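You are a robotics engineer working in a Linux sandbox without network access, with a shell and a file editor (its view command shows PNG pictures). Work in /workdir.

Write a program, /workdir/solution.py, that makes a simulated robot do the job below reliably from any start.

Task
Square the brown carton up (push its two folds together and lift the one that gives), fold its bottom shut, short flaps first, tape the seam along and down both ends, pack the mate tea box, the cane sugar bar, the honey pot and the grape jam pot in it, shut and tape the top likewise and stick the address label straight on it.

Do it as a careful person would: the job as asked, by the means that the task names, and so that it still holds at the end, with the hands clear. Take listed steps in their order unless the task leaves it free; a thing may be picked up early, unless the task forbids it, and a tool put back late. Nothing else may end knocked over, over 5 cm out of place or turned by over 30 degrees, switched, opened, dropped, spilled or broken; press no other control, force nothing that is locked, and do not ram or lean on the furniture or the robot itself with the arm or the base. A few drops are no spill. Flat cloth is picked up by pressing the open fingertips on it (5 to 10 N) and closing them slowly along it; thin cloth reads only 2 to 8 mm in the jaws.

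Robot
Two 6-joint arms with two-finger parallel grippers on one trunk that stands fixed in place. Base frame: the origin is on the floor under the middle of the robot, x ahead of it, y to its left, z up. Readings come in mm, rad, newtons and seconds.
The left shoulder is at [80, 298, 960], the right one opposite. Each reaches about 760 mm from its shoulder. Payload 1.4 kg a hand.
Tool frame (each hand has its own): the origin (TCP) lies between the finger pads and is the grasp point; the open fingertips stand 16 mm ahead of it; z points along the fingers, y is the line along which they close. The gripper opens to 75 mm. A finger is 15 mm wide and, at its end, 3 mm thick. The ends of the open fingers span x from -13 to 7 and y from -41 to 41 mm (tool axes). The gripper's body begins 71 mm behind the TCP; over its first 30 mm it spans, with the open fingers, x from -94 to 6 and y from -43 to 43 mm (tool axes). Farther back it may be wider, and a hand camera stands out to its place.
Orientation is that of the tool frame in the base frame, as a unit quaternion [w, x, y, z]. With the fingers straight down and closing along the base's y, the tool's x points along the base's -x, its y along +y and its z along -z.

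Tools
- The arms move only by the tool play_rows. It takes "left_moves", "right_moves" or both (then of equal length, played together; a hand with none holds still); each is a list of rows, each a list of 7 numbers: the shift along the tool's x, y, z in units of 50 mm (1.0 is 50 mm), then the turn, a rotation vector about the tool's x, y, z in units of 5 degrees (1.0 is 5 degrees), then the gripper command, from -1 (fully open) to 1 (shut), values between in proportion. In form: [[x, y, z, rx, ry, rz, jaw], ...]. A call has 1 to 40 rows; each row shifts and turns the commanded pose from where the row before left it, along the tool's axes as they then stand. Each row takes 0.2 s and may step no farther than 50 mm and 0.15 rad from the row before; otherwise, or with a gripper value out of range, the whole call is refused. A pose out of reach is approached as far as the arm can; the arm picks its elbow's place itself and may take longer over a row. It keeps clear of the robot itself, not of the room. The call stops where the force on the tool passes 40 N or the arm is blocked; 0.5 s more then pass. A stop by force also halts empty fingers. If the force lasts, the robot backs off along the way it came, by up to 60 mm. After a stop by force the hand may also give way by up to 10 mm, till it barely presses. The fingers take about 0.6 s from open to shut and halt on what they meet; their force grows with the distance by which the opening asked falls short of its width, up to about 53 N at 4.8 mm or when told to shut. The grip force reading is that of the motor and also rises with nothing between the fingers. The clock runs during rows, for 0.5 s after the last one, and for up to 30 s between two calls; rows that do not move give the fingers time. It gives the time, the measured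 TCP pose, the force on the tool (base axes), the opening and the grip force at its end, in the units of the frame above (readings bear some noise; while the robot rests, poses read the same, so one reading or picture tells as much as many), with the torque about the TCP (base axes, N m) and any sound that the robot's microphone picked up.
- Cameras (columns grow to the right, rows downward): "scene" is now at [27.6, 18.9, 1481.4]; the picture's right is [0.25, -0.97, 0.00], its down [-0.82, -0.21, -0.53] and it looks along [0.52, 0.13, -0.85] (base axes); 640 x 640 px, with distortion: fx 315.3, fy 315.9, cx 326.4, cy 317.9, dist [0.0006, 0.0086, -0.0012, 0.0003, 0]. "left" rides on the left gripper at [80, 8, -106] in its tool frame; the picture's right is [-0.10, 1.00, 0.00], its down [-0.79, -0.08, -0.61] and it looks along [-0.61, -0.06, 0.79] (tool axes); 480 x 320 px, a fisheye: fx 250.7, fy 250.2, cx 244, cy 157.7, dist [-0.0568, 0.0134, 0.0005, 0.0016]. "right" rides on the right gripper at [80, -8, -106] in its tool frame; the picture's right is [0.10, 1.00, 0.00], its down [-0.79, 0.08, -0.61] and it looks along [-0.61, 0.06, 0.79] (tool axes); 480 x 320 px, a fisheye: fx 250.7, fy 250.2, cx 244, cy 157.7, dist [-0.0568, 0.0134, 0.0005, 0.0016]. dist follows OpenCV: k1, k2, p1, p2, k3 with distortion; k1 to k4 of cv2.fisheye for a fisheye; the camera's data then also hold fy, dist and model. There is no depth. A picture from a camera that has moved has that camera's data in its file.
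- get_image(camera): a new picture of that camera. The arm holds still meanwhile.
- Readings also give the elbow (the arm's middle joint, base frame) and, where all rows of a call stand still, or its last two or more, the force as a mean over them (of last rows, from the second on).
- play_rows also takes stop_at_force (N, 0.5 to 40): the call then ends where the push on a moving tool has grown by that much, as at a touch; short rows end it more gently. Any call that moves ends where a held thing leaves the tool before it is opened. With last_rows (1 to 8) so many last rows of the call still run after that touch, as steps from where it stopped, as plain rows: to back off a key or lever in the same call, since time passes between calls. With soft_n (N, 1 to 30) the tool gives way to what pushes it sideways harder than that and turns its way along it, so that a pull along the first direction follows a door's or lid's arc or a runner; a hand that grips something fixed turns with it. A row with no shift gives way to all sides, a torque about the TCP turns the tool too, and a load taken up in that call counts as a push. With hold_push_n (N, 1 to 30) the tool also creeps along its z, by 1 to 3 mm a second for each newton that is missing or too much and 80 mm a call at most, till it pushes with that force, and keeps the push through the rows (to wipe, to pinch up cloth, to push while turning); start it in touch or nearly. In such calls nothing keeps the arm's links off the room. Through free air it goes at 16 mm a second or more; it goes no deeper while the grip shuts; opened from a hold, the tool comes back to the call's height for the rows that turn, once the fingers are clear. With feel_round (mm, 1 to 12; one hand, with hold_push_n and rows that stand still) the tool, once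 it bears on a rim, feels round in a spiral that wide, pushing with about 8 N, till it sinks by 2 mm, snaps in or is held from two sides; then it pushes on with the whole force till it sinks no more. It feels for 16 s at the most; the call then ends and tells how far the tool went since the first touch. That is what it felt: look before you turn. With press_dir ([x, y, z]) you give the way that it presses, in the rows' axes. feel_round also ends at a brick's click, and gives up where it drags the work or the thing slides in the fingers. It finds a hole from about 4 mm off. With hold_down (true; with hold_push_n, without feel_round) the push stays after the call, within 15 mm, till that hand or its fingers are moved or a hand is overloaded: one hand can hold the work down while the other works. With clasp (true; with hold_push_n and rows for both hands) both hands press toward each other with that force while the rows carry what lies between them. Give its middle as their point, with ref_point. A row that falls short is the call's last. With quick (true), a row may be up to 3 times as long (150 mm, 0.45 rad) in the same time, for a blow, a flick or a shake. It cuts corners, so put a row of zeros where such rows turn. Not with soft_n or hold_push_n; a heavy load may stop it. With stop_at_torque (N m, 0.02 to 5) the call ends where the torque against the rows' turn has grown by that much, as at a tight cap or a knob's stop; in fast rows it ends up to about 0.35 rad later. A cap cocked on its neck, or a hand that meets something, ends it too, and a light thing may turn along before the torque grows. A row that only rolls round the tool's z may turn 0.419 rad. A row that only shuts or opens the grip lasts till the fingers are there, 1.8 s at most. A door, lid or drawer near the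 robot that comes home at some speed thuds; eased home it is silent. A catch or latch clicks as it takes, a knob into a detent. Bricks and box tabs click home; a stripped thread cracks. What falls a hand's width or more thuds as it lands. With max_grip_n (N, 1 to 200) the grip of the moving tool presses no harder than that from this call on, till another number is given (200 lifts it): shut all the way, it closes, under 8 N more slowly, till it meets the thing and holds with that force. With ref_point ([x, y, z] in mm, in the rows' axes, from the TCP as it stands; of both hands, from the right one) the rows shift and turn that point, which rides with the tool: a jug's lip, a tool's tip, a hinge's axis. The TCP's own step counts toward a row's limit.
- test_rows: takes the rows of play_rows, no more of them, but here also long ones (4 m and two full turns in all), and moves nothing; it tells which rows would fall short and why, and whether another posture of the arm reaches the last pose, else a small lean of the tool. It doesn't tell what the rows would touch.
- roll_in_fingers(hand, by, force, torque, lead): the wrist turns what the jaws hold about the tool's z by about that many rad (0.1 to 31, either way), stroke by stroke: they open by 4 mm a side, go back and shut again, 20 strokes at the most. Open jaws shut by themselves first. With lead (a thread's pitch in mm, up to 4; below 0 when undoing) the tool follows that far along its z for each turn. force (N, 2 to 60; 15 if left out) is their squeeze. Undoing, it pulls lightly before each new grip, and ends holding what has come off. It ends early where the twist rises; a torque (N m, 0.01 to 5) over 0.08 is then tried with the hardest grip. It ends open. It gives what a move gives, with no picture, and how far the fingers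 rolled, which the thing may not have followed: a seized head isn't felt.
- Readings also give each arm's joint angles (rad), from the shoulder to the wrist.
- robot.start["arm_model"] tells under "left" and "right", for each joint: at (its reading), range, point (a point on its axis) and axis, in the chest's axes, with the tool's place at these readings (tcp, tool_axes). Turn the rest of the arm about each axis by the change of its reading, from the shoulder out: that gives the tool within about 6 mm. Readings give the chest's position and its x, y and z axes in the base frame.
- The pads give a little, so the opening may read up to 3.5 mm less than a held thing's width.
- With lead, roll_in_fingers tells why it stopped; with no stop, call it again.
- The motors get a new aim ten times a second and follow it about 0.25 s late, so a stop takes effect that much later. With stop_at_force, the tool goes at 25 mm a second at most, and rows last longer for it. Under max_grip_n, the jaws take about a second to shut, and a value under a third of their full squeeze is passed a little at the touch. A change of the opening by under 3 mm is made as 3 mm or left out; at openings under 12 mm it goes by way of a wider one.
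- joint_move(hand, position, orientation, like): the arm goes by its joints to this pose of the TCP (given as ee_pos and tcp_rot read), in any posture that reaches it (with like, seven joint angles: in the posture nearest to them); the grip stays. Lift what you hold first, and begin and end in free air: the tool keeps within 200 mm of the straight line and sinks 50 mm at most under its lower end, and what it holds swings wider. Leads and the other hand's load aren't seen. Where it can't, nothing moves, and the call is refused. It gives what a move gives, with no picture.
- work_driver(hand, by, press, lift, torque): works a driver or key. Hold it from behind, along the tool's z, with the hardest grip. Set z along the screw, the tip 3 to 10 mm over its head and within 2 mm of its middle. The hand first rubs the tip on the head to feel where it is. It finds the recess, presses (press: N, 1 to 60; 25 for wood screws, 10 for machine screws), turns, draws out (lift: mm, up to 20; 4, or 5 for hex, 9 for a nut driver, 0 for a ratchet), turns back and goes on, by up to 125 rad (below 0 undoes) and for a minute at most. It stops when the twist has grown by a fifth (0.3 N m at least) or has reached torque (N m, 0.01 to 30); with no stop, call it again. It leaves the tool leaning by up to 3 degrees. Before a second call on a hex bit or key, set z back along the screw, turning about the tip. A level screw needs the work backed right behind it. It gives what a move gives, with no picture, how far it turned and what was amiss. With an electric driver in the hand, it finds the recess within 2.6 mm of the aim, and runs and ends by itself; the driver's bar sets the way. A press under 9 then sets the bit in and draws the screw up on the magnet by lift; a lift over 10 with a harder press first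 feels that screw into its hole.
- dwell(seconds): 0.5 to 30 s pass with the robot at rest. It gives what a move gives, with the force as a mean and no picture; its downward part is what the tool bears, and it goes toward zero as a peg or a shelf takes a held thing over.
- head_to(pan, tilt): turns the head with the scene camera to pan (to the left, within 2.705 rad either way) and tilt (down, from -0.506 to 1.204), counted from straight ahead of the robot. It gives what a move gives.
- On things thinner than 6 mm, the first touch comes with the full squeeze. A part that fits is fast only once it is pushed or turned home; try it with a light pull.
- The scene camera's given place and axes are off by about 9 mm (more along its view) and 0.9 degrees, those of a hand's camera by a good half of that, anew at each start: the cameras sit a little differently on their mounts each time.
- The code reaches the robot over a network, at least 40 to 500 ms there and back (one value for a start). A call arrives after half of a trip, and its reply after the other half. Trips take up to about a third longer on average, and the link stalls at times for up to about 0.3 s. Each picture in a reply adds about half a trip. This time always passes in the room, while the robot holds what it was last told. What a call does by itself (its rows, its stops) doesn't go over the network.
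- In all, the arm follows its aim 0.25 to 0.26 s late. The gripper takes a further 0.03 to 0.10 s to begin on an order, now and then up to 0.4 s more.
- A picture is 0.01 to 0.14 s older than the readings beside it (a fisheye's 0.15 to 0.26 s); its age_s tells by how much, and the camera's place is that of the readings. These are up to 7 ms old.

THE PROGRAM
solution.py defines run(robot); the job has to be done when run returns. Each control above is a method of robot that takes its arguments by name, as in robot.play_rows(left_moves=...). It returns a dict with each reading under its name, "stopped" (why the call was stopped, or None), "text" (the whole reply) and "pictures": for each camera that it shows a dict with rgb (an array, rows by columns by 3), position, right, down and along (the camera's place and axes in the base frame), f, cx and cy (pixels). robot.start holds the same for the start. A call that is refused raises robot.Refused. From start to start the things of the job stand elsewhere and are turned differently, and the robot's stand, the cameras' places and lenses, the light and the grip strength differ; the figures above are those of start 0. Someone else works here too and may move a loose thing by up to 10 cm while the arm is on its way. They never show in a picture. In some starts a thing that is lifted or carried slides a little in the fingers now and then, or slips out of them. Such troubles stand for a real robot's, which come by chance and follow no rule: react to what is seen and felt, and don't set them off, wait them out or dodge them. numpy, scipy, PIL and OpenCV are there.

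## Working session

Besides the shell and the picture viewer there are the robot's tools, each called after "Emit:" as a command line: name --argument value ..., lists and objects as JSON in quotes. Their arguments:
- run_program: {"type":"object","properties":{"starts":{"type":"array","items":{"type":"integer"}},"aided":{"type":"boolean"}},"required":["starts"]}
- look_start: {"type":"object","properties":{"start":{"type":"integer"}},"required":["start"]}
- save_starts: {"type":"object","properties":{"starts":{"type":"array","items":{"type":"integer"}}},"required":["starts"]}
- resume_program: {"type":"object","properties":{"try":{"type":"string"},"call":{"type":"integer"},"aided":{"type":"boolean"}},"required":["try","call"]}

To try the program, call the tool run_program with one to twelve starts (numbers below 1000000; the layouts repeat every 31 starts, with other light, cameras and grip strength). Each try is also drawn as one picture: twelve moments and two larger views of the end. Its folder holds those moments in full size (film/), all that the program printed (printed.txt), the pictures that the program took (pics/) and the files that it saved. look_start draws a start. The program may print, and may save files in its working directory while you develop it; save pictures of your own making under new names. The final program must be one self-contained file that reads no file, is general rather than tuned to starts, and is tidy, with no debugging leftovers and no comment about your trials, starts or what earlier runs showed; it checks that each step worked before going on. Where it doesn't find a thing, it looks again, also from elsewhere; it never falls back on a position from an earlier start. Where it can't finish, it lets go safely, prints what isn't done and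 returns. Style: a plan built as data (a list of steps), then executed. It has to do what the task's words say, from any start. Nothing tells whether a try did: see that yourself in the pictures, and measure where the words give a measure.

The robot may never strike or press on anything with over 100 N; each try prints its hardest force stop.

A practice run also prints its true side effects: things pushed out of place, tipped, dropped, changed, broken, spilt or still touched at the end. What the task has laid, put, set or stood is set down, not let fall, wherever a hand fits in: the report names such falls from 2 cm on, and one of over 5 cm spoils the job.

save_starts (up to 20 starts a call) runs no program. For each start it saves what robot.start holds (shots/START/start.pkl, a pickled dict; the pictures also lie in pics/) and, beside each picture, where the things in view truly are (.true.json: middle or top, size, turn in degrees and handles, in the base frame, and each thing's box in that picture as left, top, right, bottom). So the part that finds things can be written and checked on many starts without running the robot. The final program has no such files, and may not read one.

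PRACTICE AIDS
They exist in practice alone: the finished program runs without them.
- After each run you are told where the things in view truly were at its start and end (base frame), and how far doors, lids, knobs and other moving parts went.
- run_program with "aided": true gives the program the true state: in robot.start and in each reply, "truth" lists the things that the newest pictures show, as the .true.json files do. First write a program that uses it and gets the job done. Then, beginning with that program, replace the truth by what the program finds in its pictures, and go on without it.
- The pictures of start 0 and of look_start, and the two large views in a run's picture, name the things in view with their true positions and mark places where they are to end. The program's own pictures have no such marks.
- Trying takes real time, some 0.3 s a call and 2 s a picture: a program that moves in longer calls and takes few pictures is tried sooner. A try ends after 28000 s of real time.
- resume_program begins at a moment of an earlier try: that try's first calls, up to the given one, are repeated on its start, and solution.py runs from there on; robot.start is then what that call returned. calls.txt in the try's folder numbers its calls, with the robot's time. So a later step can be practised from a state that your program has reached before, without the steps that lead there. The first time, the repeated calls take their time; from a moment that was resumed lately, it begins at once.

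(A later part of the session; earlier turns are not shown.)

```bash
cd /workdir; wc src/*.py; cat src/10_geometry.py src/15_camera.py src/20_arm.py
```

```text
   123    396   3108 src/10_geometry.py
    44    248   2306 src/15_camera.py
   215   1462  10104 src/20_arm.py
   207   1075   9476 src/30_motion.py
   174   1163   8473 src/40_things.py
   340   2381  18247 src/50_vision.py
    76    508   4492 src/55_eyes.py
   301   2420  17712 src/60_plans.py
   128   1024   7273 src/62_gun_plans.py
    69    619   4229 src/64_goods_plans.py
    32    320   2100 src/66_label_plans.py
    88    413   3926 src/70_job.py
   248   1378  11432 src/72_carton_steps.py
   205   1113   9117 src/74_tape_steps.py
    69    322   2973 src/76_goods_steps.py
    49    203   1945 src/78_label_steps.py
    77    333   3058 src/80_plan.py
  2445  15378 119971 total
import copy
from functools import partial

import cv2
import numpy as np
from scipy.sparse.csgraph import dijkstra
from scipy.spatial.transform import Rotation

# ---------------------------------------------------------------- geometry
# Lengths are in mm and forces in N. Joint angles are in rad, all other angles in degrees.

DEG = np.pi / 180
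X, Y, Z = np.eye(3)


def vec(*parts):
    return np.array(parts, float)


def unit(v):
    v = np.asarray(v, float)
    return v / np.linalg.norm(v, axis=-1, keepdims=True)


def norm(v):
    return np.linalg.norm(v, axis=-1)


def wrap(angle, period=360):
    return (angle + period / 2) % period - period / 2


def heading(angle):
    return rot_z(angle)[..., 0]


def bearing(v):
    return np.arctan2(v[1], v[0]) / DEG


def spin(axis, angle):
    """Rotation matrices about the x, y or z axis (0, 1, 2), for one angle or an array of them."""
    angle = np.asarray(angle, float) * DEG
    i, j = (axis + 1) % 3, (axis + 2) % 3
    m = np.zeros(angle.shape + (3, 3))
    m[..., axis, axis] = 1
    m[..., i, i] = m[..., j, j] = np.cos(angle)
    m[..., j, i] = np.sin(angle)
    m[..., i, j] = -np.sin(angle)
    return m


def rot_x(angle):
    return spin(0, angle)


def rot_y(angle):
    return spin(1, angle)


def rot_z(angle):
    return spin(2, angle)


def from_rotvec(w):
    return Rotation.from_rotvec(w).as_matrix()


def to_rotvec(m):
    return Rotation.from_matrix(m).as_rotvec()


def grid(*ranges):
    """All combinations of the values, as one flat array for each range."""
    return [a.ravel() for a in np.meshgrid(*[np.asarray(r, float) for r in ranges], indexing="ij")]


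def pointing(head, tilt=0, lean=0, roll=0):
    """Fingers down, tips swung toward the heading by tilt and to its left by lean, then rolled."""
    return rot_z(head) @ rot_x(lean) @ rot_y(180 - np.asarray(tilt)) @ rot_z(roll)


def outside(excess):
    return norm(np.maximum(excess, 0)) + np.minimum(excess.max(-1), 0)


class Box:
    """An obstacle. The first `work` spheres of a hand, counted from its fingertips, may touch it."""

    def __init__(self, centre, size, axes=np.eye(3), work=0):
        self.centre, self.half = np.asarray(centre, float), np.asarray(size, float) / 2
        self.axes, self.work = axes, work

    def distance(self, points):
        return outside(np.abs((points - self.centre) @ self.axes) - self.half)


class Can:
    """An upright cylinder as an obstacle."""

    work = 0

    def __init__(self, centre, radius, height):
        self.centre, self.half = centre, vec(radius, height / 2)

    def distance(self, points):
        off = points - self.centre
        return outside(np.stack([norm(off[..., :2]), np.abs(off[..., 2])], -1) - self.half)


class Balls:
    """An obstacle made of spheres."""

    work = 0

    def __init__(self, centres, radii):
        self.centres, self.radii = centres, radii

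    def distance(self, points):
        square = (points ** 2).sum(-1)[..., None] + (self.centres ** 2).sum(-1) - 2 * points @ self.centres.T
        return (np.sqrt(np.maximum(square, 0)) - self.radii).min(-1)


# ---------------------------------------------------------------- cameras


class View:
    """A picture with the place and the lens of its camera."""

    def __init__(self, picture):
        self.rgb, self.position = picture["rgb"], np.array(picture["position"], float)
        self.axes = np.column_stack([picture["right"], picture["down"], picture["along"]])
        self.focal, self.middle = vec(picture["f"], picture["fy"]), vec(picture["cx"], picture["cy"])
        self.lens, self.fisheye = list(picture["dist"]), picture.get("model") == "fisheye"

    def moved(self, change, about=None):
        """The view with its camera turned (a rotation vector in degrees) about a point, and then shifted."""
        other, turn = copy.copy(self), from_rotvec(change[3:] * DEG)
        about = self.position if about is None else about
        other.position, other.axes = about + turn @ (self.position - about) + change[:3], turn @ self.axes
        return other

    def project(self, points):
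        local, k = (points - self.position) @ self.axes, self.lens
        if self.fisheye:
            off = norm(local[..., :2]) + 1e-9
            angle = np.arctan2(off, local[..., 2])
            flat = local[..., :2] * (angle * np.polyval(k[3::-1] + [1], angle ** 2) / off)[..., None]
        else:
            flat = local[..., :2] / np.maximum(local[..., 2:], 1)
            square, both = (flat ** 2).sum(-1, keepdims=True), flat.prod(-1, keepdims=True)
            flat = (flat * np.polyval([k[4], k[1], k[0], 1], square) + 2 * both * vec(k[2], k[3])
                    + (square + 2 * flat ** 2) * vec(k[3], k[2]))
        return flat * self.focal + self.middle

    def rays(self, pixels):
        pixels = np.asarray(pixels, float)
        matrix = np.array([[self.focal[0], 0, self.middle[0]], [0, self.focal[1], self.middle[1]], [0, 0, 1]])
        undistort = cv2.fisheye.undistortPoints if self.fisheye else cv2.undistortPoints
        flat = undistort(pixels.reshape(-1, 1, 2), matrix, np.array(self.lens)).reshape(pixels.shape)
        return unit(np.concatenate([flat, np.ones_like(flat[..., :1])], -1)) @ self.axes.T

    def at_height(self, pixels, height):
        rays = self.rays(pixels)
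        return self.position + rays * ((height - self.position[2]) / rays[..., 2])[..., None]


# ---------------------------------------------------------------- arm model

HANDS = ("left", "right")
SIDE = {"left": 1, "right": -1}
OTHER = {"left": "right", "right": "left"}
UPPER_ARM, FOREARM, FOREARM_BEND, WRIST_LINK = 264.0, np.hypot(245, 60), np.arctan2(60, 245), 74.0
WRIST_TO_TCP = vec(44, 0, 166.3)
JOINT_LOW = vec(-2.58, -1.535, 0.035, -1.535, -1.535, -2.059)
JOINT_HIGH = vec(2.58, 2.059, 3.054, 1.535, 1.535, 2.059)
STIFFNESS = vec(80, 80, 80, 10, 10, 10)
TIP = vec(-3, 0, 16)
FULL_OPENING = 75.0
TRUNK = [Box((0, 0, 724), (348, 888, 312)), Box((0, 0, 1200), (70, 70, 700)),
         Balls(np.array([(46.0, -300, 953), (46, 300, 953)]), vec(85, 85))]

FINGER_BALLS = np.array([(x, y, z, r) for xs, y, z, r in (
    ((-9, 3), 2, 12, 3.5), ((-17, -8, 1), 4, -4, 6), ((-27, -15, -2), 7, -25, 9), ((-40, -22, -7), 13, -52, 14))
    for x in xs], float)
PALM_BALLS = np.array([(x, y, -82, 14) for x in (-80, -55, -30, -8) for y in (-31, 0, 31)] + [
    (-44, 0, -110, 30), (-44, 0, -140, 30), (-44, 0, -170, 32), (0, 0, -131, 10), (20, 0, -128, 10), (40, 0, -125, 10),
    (60, 0, -122, 10), (90, 0, -116, 20)], float)
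TIPS, FINGERS = 4, 2 * len(FINGER_BALLS)


# The joints truly stand off their readings by OFFSET, and each arm's base by SHIFT; set_offset gives both.
OFFSET = {hand: np.zeros(6) for hand in HANDS}
SHIFT = {hand: np.zeros(3) for hand in HANDS}
HOME = vec(0, 25, 85, 70, 0, 0) * DEG


def set_offset(hand, offset):
    """The arm is mounted so that its offsets do not move the tool in the home posture."""
    OFFSET[hand], SHIFT[hand] = offset, forward(hand, HOME)[0] - forward(hand, HOME + offset)[0]


def misreading(hand, q):
    """How far the joints are from their readings, with what the links bend more than in the home posture."""
    def levers(q):
        (shoulder, elbow, wrist, centre), (base, _, _, axes) = links(hand, q)
        return (centre + axes @ vec(10, 0, 66) - np.array([shoulder, elbow, wrist])) @ base[:, 0]

    return OFFSET[hand] + np.r_[0, (levers(q) - levers(HOME)) * vec(3, -2, 6) * DEG / 1000, 0, 0]


def arm_base(hand):
    return vec(60, 300 * SIDE[hand], 960) + SHIFT[hand]


def links(hand, q):
    """Shoulder, elbow, wrist and wrist centre, and the frames after joints 1, 4, 5 and 6."""
    q = np.asarray(q, float) / DEG
    base = rot_z(q[..., 0])
    shoulder = arm_base(hand) + base @ vec(20, 0, 0)
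    elbow = shoulder + base @ rot_y(q[..., 1]) @ vec(0, 0, UPPER_ARM)
    fore = base @ rot_y(q[..., 1] + q[..., 2] - 90)
    wrist = elbow + fore @ vec(245, 0, 60)
    pitched = fore @ rot_y(q[..., 3])
    centre = wrist + pitched @ vec(WRIST_LINK, 0, 0)
    yawed = pitched @ rot_z(q[..., 4])
    return (shoulder, elbow, wrist, centre), (base, pitched, yawed, yawed @ rot_x(q[..., 5]) @ rot_y(90))


def forward(hand, q):
    points, frames = links(hand, q)
    return points[3] + frames[3] @ WRIST_TO_TCP, frames[3]


def place_of(hand, q, at=TIP):
    point, axes = forward(hand, q)
    return point + axes @ at


def inverse(hand, point, axes, at=TIP):
    """Joint angles that bring the tool's point `at` to a pose, and their margin to the limits (degrees)."""
    c = point - axes @ (WRIST_TO_TCP + at) - arm_base(hand)
    q0 = np.arctan2(c[..., 1], c[..., 0])
    m = rot_z(-q0 / DEG) @ axes @ rot_y(-90)
    q4 = np.arcsin(np.clip(m[..., 1, 0], -1, 1))
    pitch = np.arctan2(-m[..., 2, 0], m[..., 0, 0])
    rest = rot_z(-q4 / DEG) @ rot_y(-pitch / DEG) @ m
    q5 = np.arctan2(rest[..., 2, 1], rest[..., 1, 1])
    out = np.hypot(c[..., 0], c[..., 1]) - 20 - WRIST_LINK * np.cos(pitch)
    up = c[..., 2] + WRIST_LINK * np.sin(pitch)
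    span = np.hypot(out, up)
    bend = np.arccos(np.clip((span ** 2 - UPPER_ARM ** 2 - FOREARM ** 2) / (2 * UPPER_ARM * FOREARM), -1, 1))
    q1 = np.arctan2(out, up) - np.arctan2(FOREARM * np.sin(bend), UPPER_ARM + FOREARM * np.cos(bend))
    q2 = bend + FOREARM_BEND
    q = np.stack([q0, q1, q2, pitch - q1 - q2 + np.pi / 2, q4, q5], -1)
    return q, np.minimum(joint_margin(q - OFFSET[hand]), (UPPER_ARM + FOREARM - 4 - span) * 0.6)


def nearest(hand, point, axes, at=TIP):
    """As inverse, but the attitude gives way where the wrist is at its limits."""
    for _ in range(8):
        q = within_reach(hand, inverse(hand, point, axes, at)[0], 3)
        axes = forward(hand, q)[1]
    return q


def within_reach(hand, q, margin=1.5):
    low, high = JOINT_LOW + (vec(0, 0, 23, 0, 0, 0) + margin) * DEG, JOINT_HIGH - margin * DEG
    return np.clip(q, low + OFFSET[hand], high + OFFSET[hand])


def backed(hand, q, by):
    point, axes = forward(hand, q)
    return nearest(hand, point + axes @ TIP + by, axes)


def touching(point, normal, axes):
    """Where the middle of the shut fingertips is when they touch a face at this point."""
    return point + normal * (np.abs(normal @ axes) @ vec(8, 2.5, 0))[..., None]


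def joint_margin(q):
    return np.minimum(q - JOINT_LOW, JOINT_HIGH - q).min(-1) / DEG


def jacobian(hand, q, point):
    """Speed (m/rad) of a point that rides with the tool, above the tool's rate of turn."""
    (shoulder, elbow, wrist, centre), (base, pitched, yawed, _) = links(hand, q)
    origins = np.array([arm_base(hand), shoulder, elbow, wrist, centre, centre])
    axes = np.array([Z, base[:, 1], base[:, 1], base[:, 1], pitched[:, 2], yawed[:, 0]])
    return np.vstack([np.cross(axes, point - origins).T / 1000, axes.T])


def loaded(hand, q, force, at=TIP):
    """The joint command under which the soft arm stands at q and pushes with this force."""
    point, axes = forward(hand, q)
    return q + jacobian(hand, q, point + axes @ at)[:3].T @ force / STIFFNESS


def body(hand, q, opening, extra=None):
    """Centres and radii of spheres that fill the fingers, the hand, what it holds and the arm."""
    fingers = np.repeat(FINGER_BALLS, 2, axis=0)
    fingers[:, 1] = (fingers[:, 1] + opening / 2) * np.tile([1, -1], len(FINGER_BALLS))
    tool = np.vstack([fingers, PALM_BALLS] + ([] if extra is None else [extra]))
    (shoulder, elbow, wrist, centre), (_, pitched, _, axes) = links(hand, q)
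    riding = centre[..., None, :] + (tool[:, :3] + WRIST_TO_TCP) @ np.swapaxes(axes, -1, -2)
    arm = [centre + 45 * pitched[..., 2], centre + pitched @ vec(5, 0, 76), wrist + 25 * pitched[..., 2], wrist]
    arm += [wrist + (elbow - wrist) * t for t in (0.25, 0.5, 0.75, 1)]
    arm += [elbow + (shoulder - elbow) * t for t in (0.25, 0.5)]
    return np.concatenate([riding, np.stack(arm, -2)], -2), np.r_[tool[:, 3], 34, 34, 36, 38, 40, 42, 45, 50, 50, 50]


def clearance(hand, q, opening, obstacles, extra=None):
    centres, radii = body(hand, q, opening, extra)
    least = np.full(centres.shape[:-2], 200.0)
    for obstacle in obstacles:
        gap = obstacle.distance(centres) - radii
        least = np.minimum(least, gap[..., obstacle.work:].min(-1))
    for part in TRUNK:
        least = np.minimum(least, (part.distance(centres) - radii)[..., :-2].min(-1))
    return least


def strain(margin, gap, roomy=22):
    """How poor a posture is: 0 with ample room, 1 with little, over 20 out of reach or in collision."""
    return (np.maximum(0, 1 - margin / 14) ** 2 * 2 + 40 * (margin < 2.5) + 10 * np.maximum(0, -margin)
            + np.maximum(0, 1 - gap / roomy) ** 2 * 3 + 20 * (gap < 0))


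class Path:
    """The easiest joint path through stations of (points, attitudes to choose from, obstacles, dislike).

    A rigid path makes the same choice at every station. Its strain is that of its worst posture."""

    def __init__(self, hand, stations, opening=0, at=TIP, extra=None, stride=35, roomy=22, rigid=False):
        self.hand, self.opening, self.extra = hand, opening, extra
        solved = [inverse(hand, point, axes.reshape(-1, 3, 3), at) for point, axes, _, _ in stations]
        least = np.min([margin for _, margin in solved], axis=0) if rigid else None
        layers = []
        for (q, margin), (_, _, obstacles, dislike) in zip(solved, stations):
            reach = least if rigid else margin
            keep = np.flatnonzero(reach >= min(2.5, reach.max()))
            cost = strain(margin[keep], clearance(hand, q[keep], opening, obstacles, extra), roomy)
            layers.append((q[keep], keep, cost, cost + (dislike + np.zeros(len(q)))[keep]))
        total, back = layers[0][3], []
        for (before, *_), (q, _, _, cost) in zip(layers, layers[1:]):
            if rigid:
                back.append(np.arange(len(q)))
                total = total + cost + 30 * (np.abs(q - before).max(-1) > stride * DEG)
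            else:
                jump = np.abs(q[:, None] - before[None]).max(-1) / DEG / stride
                through = total + jump ** 2 + 30 * (jump > 1)
                back.append(through.argmin(1))
                total = through.min(1) + cost
        picks = [int(total.argmin())]
        for step in back[::-1]:
            picks.insert(0, step[picks[0]])
        self.q = np.array([layer[0][i] for layer, i in zip(layers, picks)])
        self.picks = [int(layer[1][i]) for layer, i in zip(layers, picks)]
        self.cost = total.min() / len(layers)
        self.strain = max(layer[2][i] for layer, i in zip(layers, picks))
        self.strain += 30 * (np.abs(np.diff(self.q, axis=0)) > stride * DEG).any()

    def balls(self, index):
        centres, radii = body(self.hand, self.q[index], self.opening, self.extra)
        return Balls(centres, radii + 6)


def pair_paths(stations, **options):
    """Paths for both hands through their stations that also keep the arms apart."""
    def beside(hand, other):
        return Path(hand, [(point, axes, obstacles + [other.balls(i)], dislike) for i, (point, axes, obstacles, dislike)
                           in enumerate(stations[hand])], **options)

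    pairs = []
    for first in HANDS:
        second = beside(OTHER[first], Path(first, stations[first], **options))
        pairs.append({first: beside(first, second), OTHER[first]: second})
        pairs[-1][OTHER[first]] = beside(OTHER[first], pairs[-1][first])
    return min(pairs, key=lambda pair: sum(path.strain + path.cost for path in pair.values()))
```

```bash
cd /workdir; cat src/30_motion.py src/40_things.py
```

```text
# ---------------------------------------------------------------- motion


class Trouble(Exception):
    """A step did not work."""


class Arms:
    """Moves the two arms along paths of true joint angles, and keeps the aims that the motors were last given."""

    def __init__(self, robot):
        self.robot, self.reply = robot, robot.start
        self.aim = {hand: self.read(hand) for hand in HANDS}
        self.asked = {hand: min(self.opening(hand), FULL_OPENING) for hand in HANDS}
        self.load = {hand: None for hand in HANDS}
        self.adrift = {hand: False for hand in HANDS}
        self.heard = ""

    def call(self, name, **arguments):
        try:
            reply = getattr(self.robot, name)(**arguments)
        except self.robot.Refused as refusal:
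            raise Trouble(f"the robot refused a move ({refusal})") from None
        if "left_ee_pos" in reply:
            self.reply = reply
        self.heard += reply.get("heard", "")
        return reply

    def sounds(self):
        """What was heard since this was last asked."""
        heard, self.heard = self.heard, ""
        return heard

    def read(self, hand):
        w, x, y, z = self.reply[hand + "_tcp_rot"]
        axes = Rotation.from_quat([x, y, z, w]).as_matrix()
        return inverse(hand, self.reply[hand + "_ee_pos"] + SHIFT[hand], axes, at=0)[0]

    def pose(self, hand):
        return forward(hand, self.joints(hand))

    def tip(self, hand, at=TIP):
        point, axes = self.pose(hand)
        return point + axes @ at

    def opening(self, hand):
        return self.reply[hand + "_gripper_width"]

    def joints(self, hand):
        return self.read(hand) + misreading(hand, self.read(hand))

    def aimed(self, hand):
        return self.aim[hand] + misreading(hand, self.aim[hand])

    def balls(self, hand, q=None):
        q = self.joints(hand) if q is None else q
        return Balls(*body(hand, q, self.opening(hand), self.extra(hand)))

    def extra(self, hand):
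        return self.load[hand] and self.load[hand].balls

    def bearing_load(self, hand, q):
        load = self.load[hand]
        return q if load is None else loaded(hand, q, Z * load.weight, load.centre)

    def play(self, paths, pace=30):
        """Plays joint paths of equal length, at most `pace` mm a row."""
        paths = {hand: np.vstack([self.aim[hand]] + [within_reach(hand, self.bearing_load(hand, q)) - misreading(hand, q)
                                                     for q in np.atleast_2d(path)]) for hand, path in paths.items()}
        counts = np.max([rows_needed(hand, path, pace) for hand, path in paths.items()], axis=0)
        aims = {hand: np.vstack([np.linspace(a, b, n + 1)[1:] for a, b, n in zip(path, path[1:], counts)])
                for hand, path in paths.items()}
        for first in range(0, counts.sum(), 40):
            self.send({hand: aims[hand][first:first + 40] for hand in aims})

    def send(self, aims, **options):
        before = dict(self.aim)
        try:
            reply = self.call("play_rows", **{hand + "_moves": self.rows(hand, aims[hand]) for hand in aims}, **options)
        except Trouble:
            self.aim = before
            raise
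        short = any(hand + " hand out of reach, approached as far as the arm can" in reply for hand in aims)
        if reply["stopped"] or short:
            for hand in aims:
                self.aim[hand], self.adrift[hand] = self.read(hand), True
            raise Trouble(reply["stopped"] or "a pose was out of reach")

    def anchor(self, hand):
        """After a stop the robot's aim is uncertain; a joint move in free air sets it anew."""
        self.aim[hand], self.adrift[hand] = self.read(hand), False
        self.call("joint_move", hand=hand, position=list(self.reply[hand + "_ee_pos"]),
                  orientation=list(self.reply[hand + "_tcp_rot"]), like=list(self.reply[hand + "_joint angles"]))

    def rows(self, hand, aims):
        rows = []
        for aim in aims:
            (last_point, last_axes), (point, axes) = forward(hand, self.aim[hand]), forward(hand, aim)
            rows.append([*(last_axes.T @ (point - last_point) / 50).tolist(),
                         *(to_rotvec(last_axes.T @ axes) / (5 * DEG)).tolist(),
                         float(1 - 2 * self.asked[hand] / FULL_OPENING)])
            self.aim[hand] = aim
        return rows

    def grip(self, opening, *hands, **options):
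        self.asked.update(dict.fromkeys(hands, opening))
        self.send({hand: [self.aim[hand]] * 4 for hand in hands}, **options)

    def settle(self, goals, within=1.5, at=TIP):
        """Friction leaves a soft arm off its aim; this aims beyond until the point `at` is where the postures put it."""
        for _ in range(4):
            ways = {hand: place_of(hand, q, at) - self.tip(hand, at) for hand, q in goals.items()}
            if max(map(norm, ways.values())) < within:
                break
            self.play({hand: self.unloaded(hand, self.aimed(hand)) + np.clip(q - self.joints(hand), -0.04, 0.04) * 0.8
                       for hand, q in goals.items()}, 8)

    def unloaded(self, hand, q):
        return 2 * q - self.bearing_load(hand, q)

    def relax(self, *hands):
        self.play({hand: self.joints(hand) for hand in hands}, pace=12)

    def shift(self, ways, pace=15):
        """Moves the fingertips of each hand straight from where they are."""
        parts = np.linspace(0, 1, int(max(map(norm, ways.values())) / 20) + 2)[1:]
        self.play({hand: [backed(hand, self.joints(hand), by * part) for part in parts] for hand, by in ways.items()}, pace)

    def travel(self, hand, goal, obstacles, opening=None, pace=45, trailing=None):
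        """Takes one arm through free air to a posture, round the obstacles and the other arm."""
        if opening is not None:
            self.asked[hand] = opening
        if self.adrift[hand]:
            self.anchor(hand)
        obstacles = obstacles + [self.balls(OTHER[hand])]
        widest, extra = max(self.asked[hand], self.opening(hand)), self.extra(hand) if trailing is None else trailing
        self.play({hand: route(hand, self.joints(hand), goal, widest, obstacles, extra)}, pace)

    def is_parked(self, hand):
        return np.abs(self.joints(hand) - parked(hand)).max() < 0.12

    def park(self, hand, obstacles):
        if not self.is_parked(hand):
            self.travel(hand, parked(hand), obstacles)

    def begin(self, starts, obstacles, opening=None):
        """Brings the hands to these postures; an arm that is in the way, or has no posture, is parked first."""
        def room(hand):
            return clearance(hand, starts[hand], FULL_OPENING, [self.balls(OTHER[hand])], self.extra(hand))

        hands = sorted(starts, key=room, reverse=True)
        if len(hands) == 1 or room(hands[0]) < 30:
            self.park(OTHER[hands[0]], obstacles)
        for hand in hands:
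            self.travel(hand, starts[hand], obstacles, opening)


def rows_needed(hand, path, pace):
    points, axes = forward(hand, np.linspace(path[:-1], path[1:], 9))
    shift = 8 * norm(np.diff(points, axis=0)).max(0)
    turn = 8 * norm(np.diff(axes, axis=0).reshape(8, -1, 9)).max(0) / np.sqrt(2)
    sweep = np.abs(np.diff(path, axis=0)).max(1)
    return np.ceil(np.maximum(shift / pace, np.maximum(turn, sweep) / min(0.12, pace * 0.004)) + 1e-6).astype(int)


def parked(hand):
    return inverse(hand, vec(260, 440 * SIDE[hand], 1030), pointing(35 * SIDE[hand], 15))[0]


def route(hand, start, goal, opening, obstacles, extra):
    """The cheapest chain of straight joint moves; the links between candidates are checked only when needed."""
    nodes = [start, goal]
    for end in (start, goal):
        point, axes = forward(hand, end)
        inward = unit((arm_base(hand) - point) * vec(1, 1, 0))
        for away in (Z, -axes[:, 2], unit(Z + inward), unit(Z - axes[:, 2])):
            for far in (60, 130, 220):
                nodes.append(within_reach(hand, inverse(hand, point + away * far, axes, at=0)[0]))
    random = np.random.default_rng(0)
    between = start + (goal - start) * random.uniform(0, 1, (60, 1))
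    nodes += list(within_reach(hand, between + random.normal(vec(0, -0.5, 0, 0, 0, 0), 0.4, (60, 6))))
    nodes = np.array(nodes)
    gaps = clearance(hand, nodes, opening, obstacles, extra)
    usable = gaps > 15
    usable[:2] = True
    nodes, ends = nodes[usable], gaps[:2]
    length = norm((nodes[:, None] - nodes[None]) * vec(450, 450, 350, 200, 200, 120))
    cost, known = length + 30, np.eye(len(nodes), dtype=bool)
    for _ in range(300):
        before = dijkstra(cost, indices=0, return_predecessors=True)[1]
        chain = [1]
        while chain[0]:
            chain.insert(0, before[chain[0]])
        fresh = [(a, b) for a, b in zip(chain, chain[1:]) if not known[a, b]]
        if not fresh:
            break
        for a, b in fresh:
            q = np.linspace(nodes[a], nodes[b], int(length[a, b] / 16) + 3)
            wanted = np.full(len(q), 30.0)
            for end, gap in zip((start, goal), ends):
                wanted = np.minimum(wanted, gap - 1 + 0.15 * norm(forward(hand, q)[0] - forward(hand, end)[0]))
            lack = np.maximum(0, wanted - clearance(hand, q, opening, obstacles, extra))
            cost[a, b] = cost[b, a] = length[a, b] + 30 + lack.max() ** 2 * 4 + lack.sum() * 3
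            known[a, b] = known[b, a] = True
    return nodes[chain[1:]]


# ---------------------------------------------------------------- the things of the job

TABLE = 740.0
LENGTH, WIDTH, HEIGHT, FLAP, CARD = 224.0, 154.0, 101.0, 75.0, 4.0
GYRATION = 130.0
GOODS = {"tea": (95, 52, 42), "sugar": (80, 48, 36), "honey": (52, 52, 46), "jam": (52, 52, 46)}
POTS = ("honey", "jam")


def solids(name, pose):
    """The obstacles that a thing makes at this x, y and yaw."""
    axes = rot_z(pose[2])

    def at(x, y, z):
        return vec(*pose[:2], TABLE) + axes @ vec(x, y, z)

    if name in POTS:
        return [Can(at(0, 0, 23), 26, 46)]
    if name in GOODS:
        return [Box(at(0, 0, GOODS[name][2] / 2), GOODS[name], axes)]
    return {"label": [Box(at(26, 0, 37), (118, 120, 75), axes), Box(at(0, 0, 74), (114, 76, 2), axes)],
            "gun": [Can(at(0, 0, 29), 53, 58), Box(at(-121, -32, 24), (122, 24, 48), axes),
                    Box(at(-60, -30, 29), (50, 50, 58), axes), Box(at(85, -32, 28), (100, 28, 56), axes @ rot_z(-38))],
            "leaflet": [Box(at(92, 0, 120), (50, 430, 330), axes @ rot_y(30))]}[name]


class Bench(list):
    """The obstacles that these things make on a table with this near edge and these sides."""

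    def __init__(self, poses, near, right, left):
        super().__init__(solid for name, pose in poses.items() for solid in solids(name, pose))
        self.near, self.right, self.left = near, right, left

    def crowding(self, carton, roomy, inset=0):
        """How poor a place is for the carton, whose middle has to be `inset` from the table's edge."""
        return strain(90, carton.room(self), roomy) + 30 * (carton.centre[0] < self.near + inset)


class Carton:
    """The carton: its middle, its axes (x along the long walls, z through the ends) and its corner angle.

    Flap angles count from open (0) to shut (90), for the ends +z and -z and the walls +x, -x, +y and -y."""

    def __init__(self, centre, axes, upper=(0, 0, 0, 0), lower=(0, 0, 0, 0), corner=90):
        self.centre, self.axes, self.corner = np.asarray(centre, float), axes, corner
        self.upper, self.lower = list(upper), list(lower)

    def but(self, **changes):
        return Carton(**{**vars(self), **changes})

    def folded(self, angles):
        """The same carton with the upper flaps of this dict at their angles."""
        return self.but(upper=[angles.get(index, angle) for index, angle in enumerate(self.upper)])

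    def half_round(self, axis):
        """The same carton, described in axes that are turned half round their x (0) or z (2)."""
        if axis == 2:
            order = (1, 0, 3, 2)
            return Carton(self.centre, self.axes @ rot_z(180), *[[end[k] for k in order] for end in (self.upper, self.lower)], self.corner)
        order = (0, 1, 3, 2)
        return Carton(self.centre, self.axes @ rot_x(180), *[[end[k] for k in order] for end in (self.lower, self.upper)], 180 - self.corner)

    def facing(self):
        """The same carton, described so that its wall 3 is the nearer long one."""
        return self.half_round(2) if self.axes[:, 0] @ heading(-45) < 0 else self

    def is_taped(self):
        """Whether its lower end is shut."""
        return max(self.lower) > 80

    def seam_gap(self):
        return WIDTH - FLAP * np.sin(vec(*self.upper[2:]) * DEG).sum()

    def place(self, x=0.0, y=0.0, z=0.0):
        return self.centre + np.stack(np.broadcast_arrays(x, y, z), -1) @ self.axes.T

    def wall(self, index):
        """Middle, outward normal and width of a wall."""
        sign, across = (1, -1)[index % 2], self.axes @ heading(self.corner)
        if index < 2:
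            return self.centre + sign * self.axes[:, 0] * LENGTH / 2, sign * np.cross(across, self.axes[:, 2]), WIDTH
        return self.centre + sign * across * WIDTH / 2, sign * self.axes[:, 1], LENGTH

    def flap(self, index, angle, end=1):
        """Middle of the hinge, direction from it to the free edge and outward normal of a flap."""
        middle, normal, _ = self.wall(index)
        up, cos, sin = self.axes[:, 2] * end, np.cos(angle * DEG), np.sin(angle * DEG)
        return middle + up * (HEIGHT / 2 - CARD * (index < 2)), up * cos - normal * sin, normal * cos + up * sin

    def boxes(self, work=(), skip=(), by=TIPS):
        """The panels as obstacles. Walls are numbered 0 to 3, upper flaps 4 to 7 and lower flaps 8 to 11."""
        parts = []
        for index in range(4):
            middle, normal, width = self.wall(index)
            parts.append((middle, normal, self.axes[:, 2], width + CARD, HEIGHT))
        for end, angles in ((1, self.upper), (-1, self.lower)):
            for index, angle in enumerate(angles):
                hinge, along, normal = self.flap(index, angle, end)
                parts.append((hinge + along * FLAP / 2, normal, along, self.wall(index)[2] - 6, FLAP))
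        return [Box(middle, (CARD, width, length), np.column_stack([normal, np.cross(along, normal), along]),
                    by * (k in work)) for k, (middle, normal, along, width, length) in enumerate(parts) if k not in skip]

    def outline(self):
        """Points along the edges of all panels."""
        along = np.linspace(-1, 1, 7)
        rim = np.array([(0, a, b) for a in along for b in (-1, 1)] + [(0, a, 0) for a in (-1, 0, 1)])
        return np.vstack([box.centre + rim * box.half @ box.axes.T for box in self.boxes()])

    def room(self, things):
        points = self.outline()
        return min(thing.distance(points).min() for thing in things)

    def rested(self, above=0.0):
        return self.but(centre=self.centre + Z * (TABLE + CARD / 2 + above - self.outline()[:, 2].min()))


def lying(front, yaw, corner):
    """The carton on the long wall whose middle is at `front`. Its end +z is the bottom."""
    axes = rot_z(yaw) @ rot_x(90)
    return Carton(vec(*front[:2], TABLE + CARD / 2) + axes @ heading(corner) * WIDTH / 2, axes, corner=corner)


def standing(x, y, yaw, **state):
    return Carton(vec(x, y, 0), rot_z(yaw), **state).rested()


def nudged(flat, spot, inward):
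    """The states of the flat carton after each 20 mm that a fingertip pushes its edge at this spot."""
    states = [flat]
    for _ in range(6):
        now = states[-1]
        push = now.axes @ inward
        lever = np.cross(now.axes @ spot, push)[2] / GYRATION
        step = 20 / (1 + lever ** 2)
        states.append(now.but(centre=now.centre + push * step, axes=rot_z(lever * step / GYRATION / DEG) @ now.axes))
    return states


def pitched(tube, angle):
    """The lying tube with its bottom end lifted by this angle."""
    hinge, along, _ = tube.flap(3, 0, -1)
    edge, turn = hinge + along * FLAP, from_rotvec(np.cross(tube.axes[:, 2], Z) * angle * DEG)
    return tube.but(centre=edge + turn @ (tube.centre - edge), axes=turn @ tube.axes)


def carried(first, last, above=15.0):
    """The states of the carton as it is lifted, turned and set down again."""
    turn = to_rotvec(last.axes @ first.axes.T)
    steps = int(max(norm(turn) / (18 * DEG), norm(last.centre - first.centre) / 60, 1)) + 2
    return [first] + [first.but(centre=first.centre + (last.centre - first.centre) * part,
                                axes=from_rotvec(turn * part) @ first.axes).rested(above)
                      for part in np.linspace(0, 1, steps)] + [last]


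def crosswise(carton):
    """The level direction across the carton's long walls that points to the left."""
    return carton.axes[:, 1] * np.sign(carton.axes[1, 1])


def tumbled(first, goal, spot, hanging):
    """The states of the carton as it is lifted at a spot till it hangs at this angle, and rolled down on its next side."""
    feet = np.array([point for point in goal.outline() if point[2] < TABLE + 8])
    edge, falling, rising = feet[(feet @ np.cross(crosswise(goal), Z)).argmin()], [], []
    for angle in np.linspace(hanging, 90, int((90 - hanging) / 12) + 2):
        back = from_rotvec(crosswise(goal) * (angle - 90) * DEG)
        falling.append(goal.but(centre=edge + back @ (goal.centre - edge), axes=back @ goal.axes))
    swing = bearing(crosswise(goal)) - bearing(crosswise(first))
    for part in np.linspace(0, 1, 7):
        axes = rot_z(swing * part) @ from_rotvec(crosswise(first) * hanging * part * DEG) @ first.axes
        place = first.place(*spot) + (falling[0].place(*spot) - first.place(*spot)) * part
        rising.append(first.but(centre=place - axes @ spot, axes=axes).rested(min(14, 30 * part)))
    return rising + falling
```

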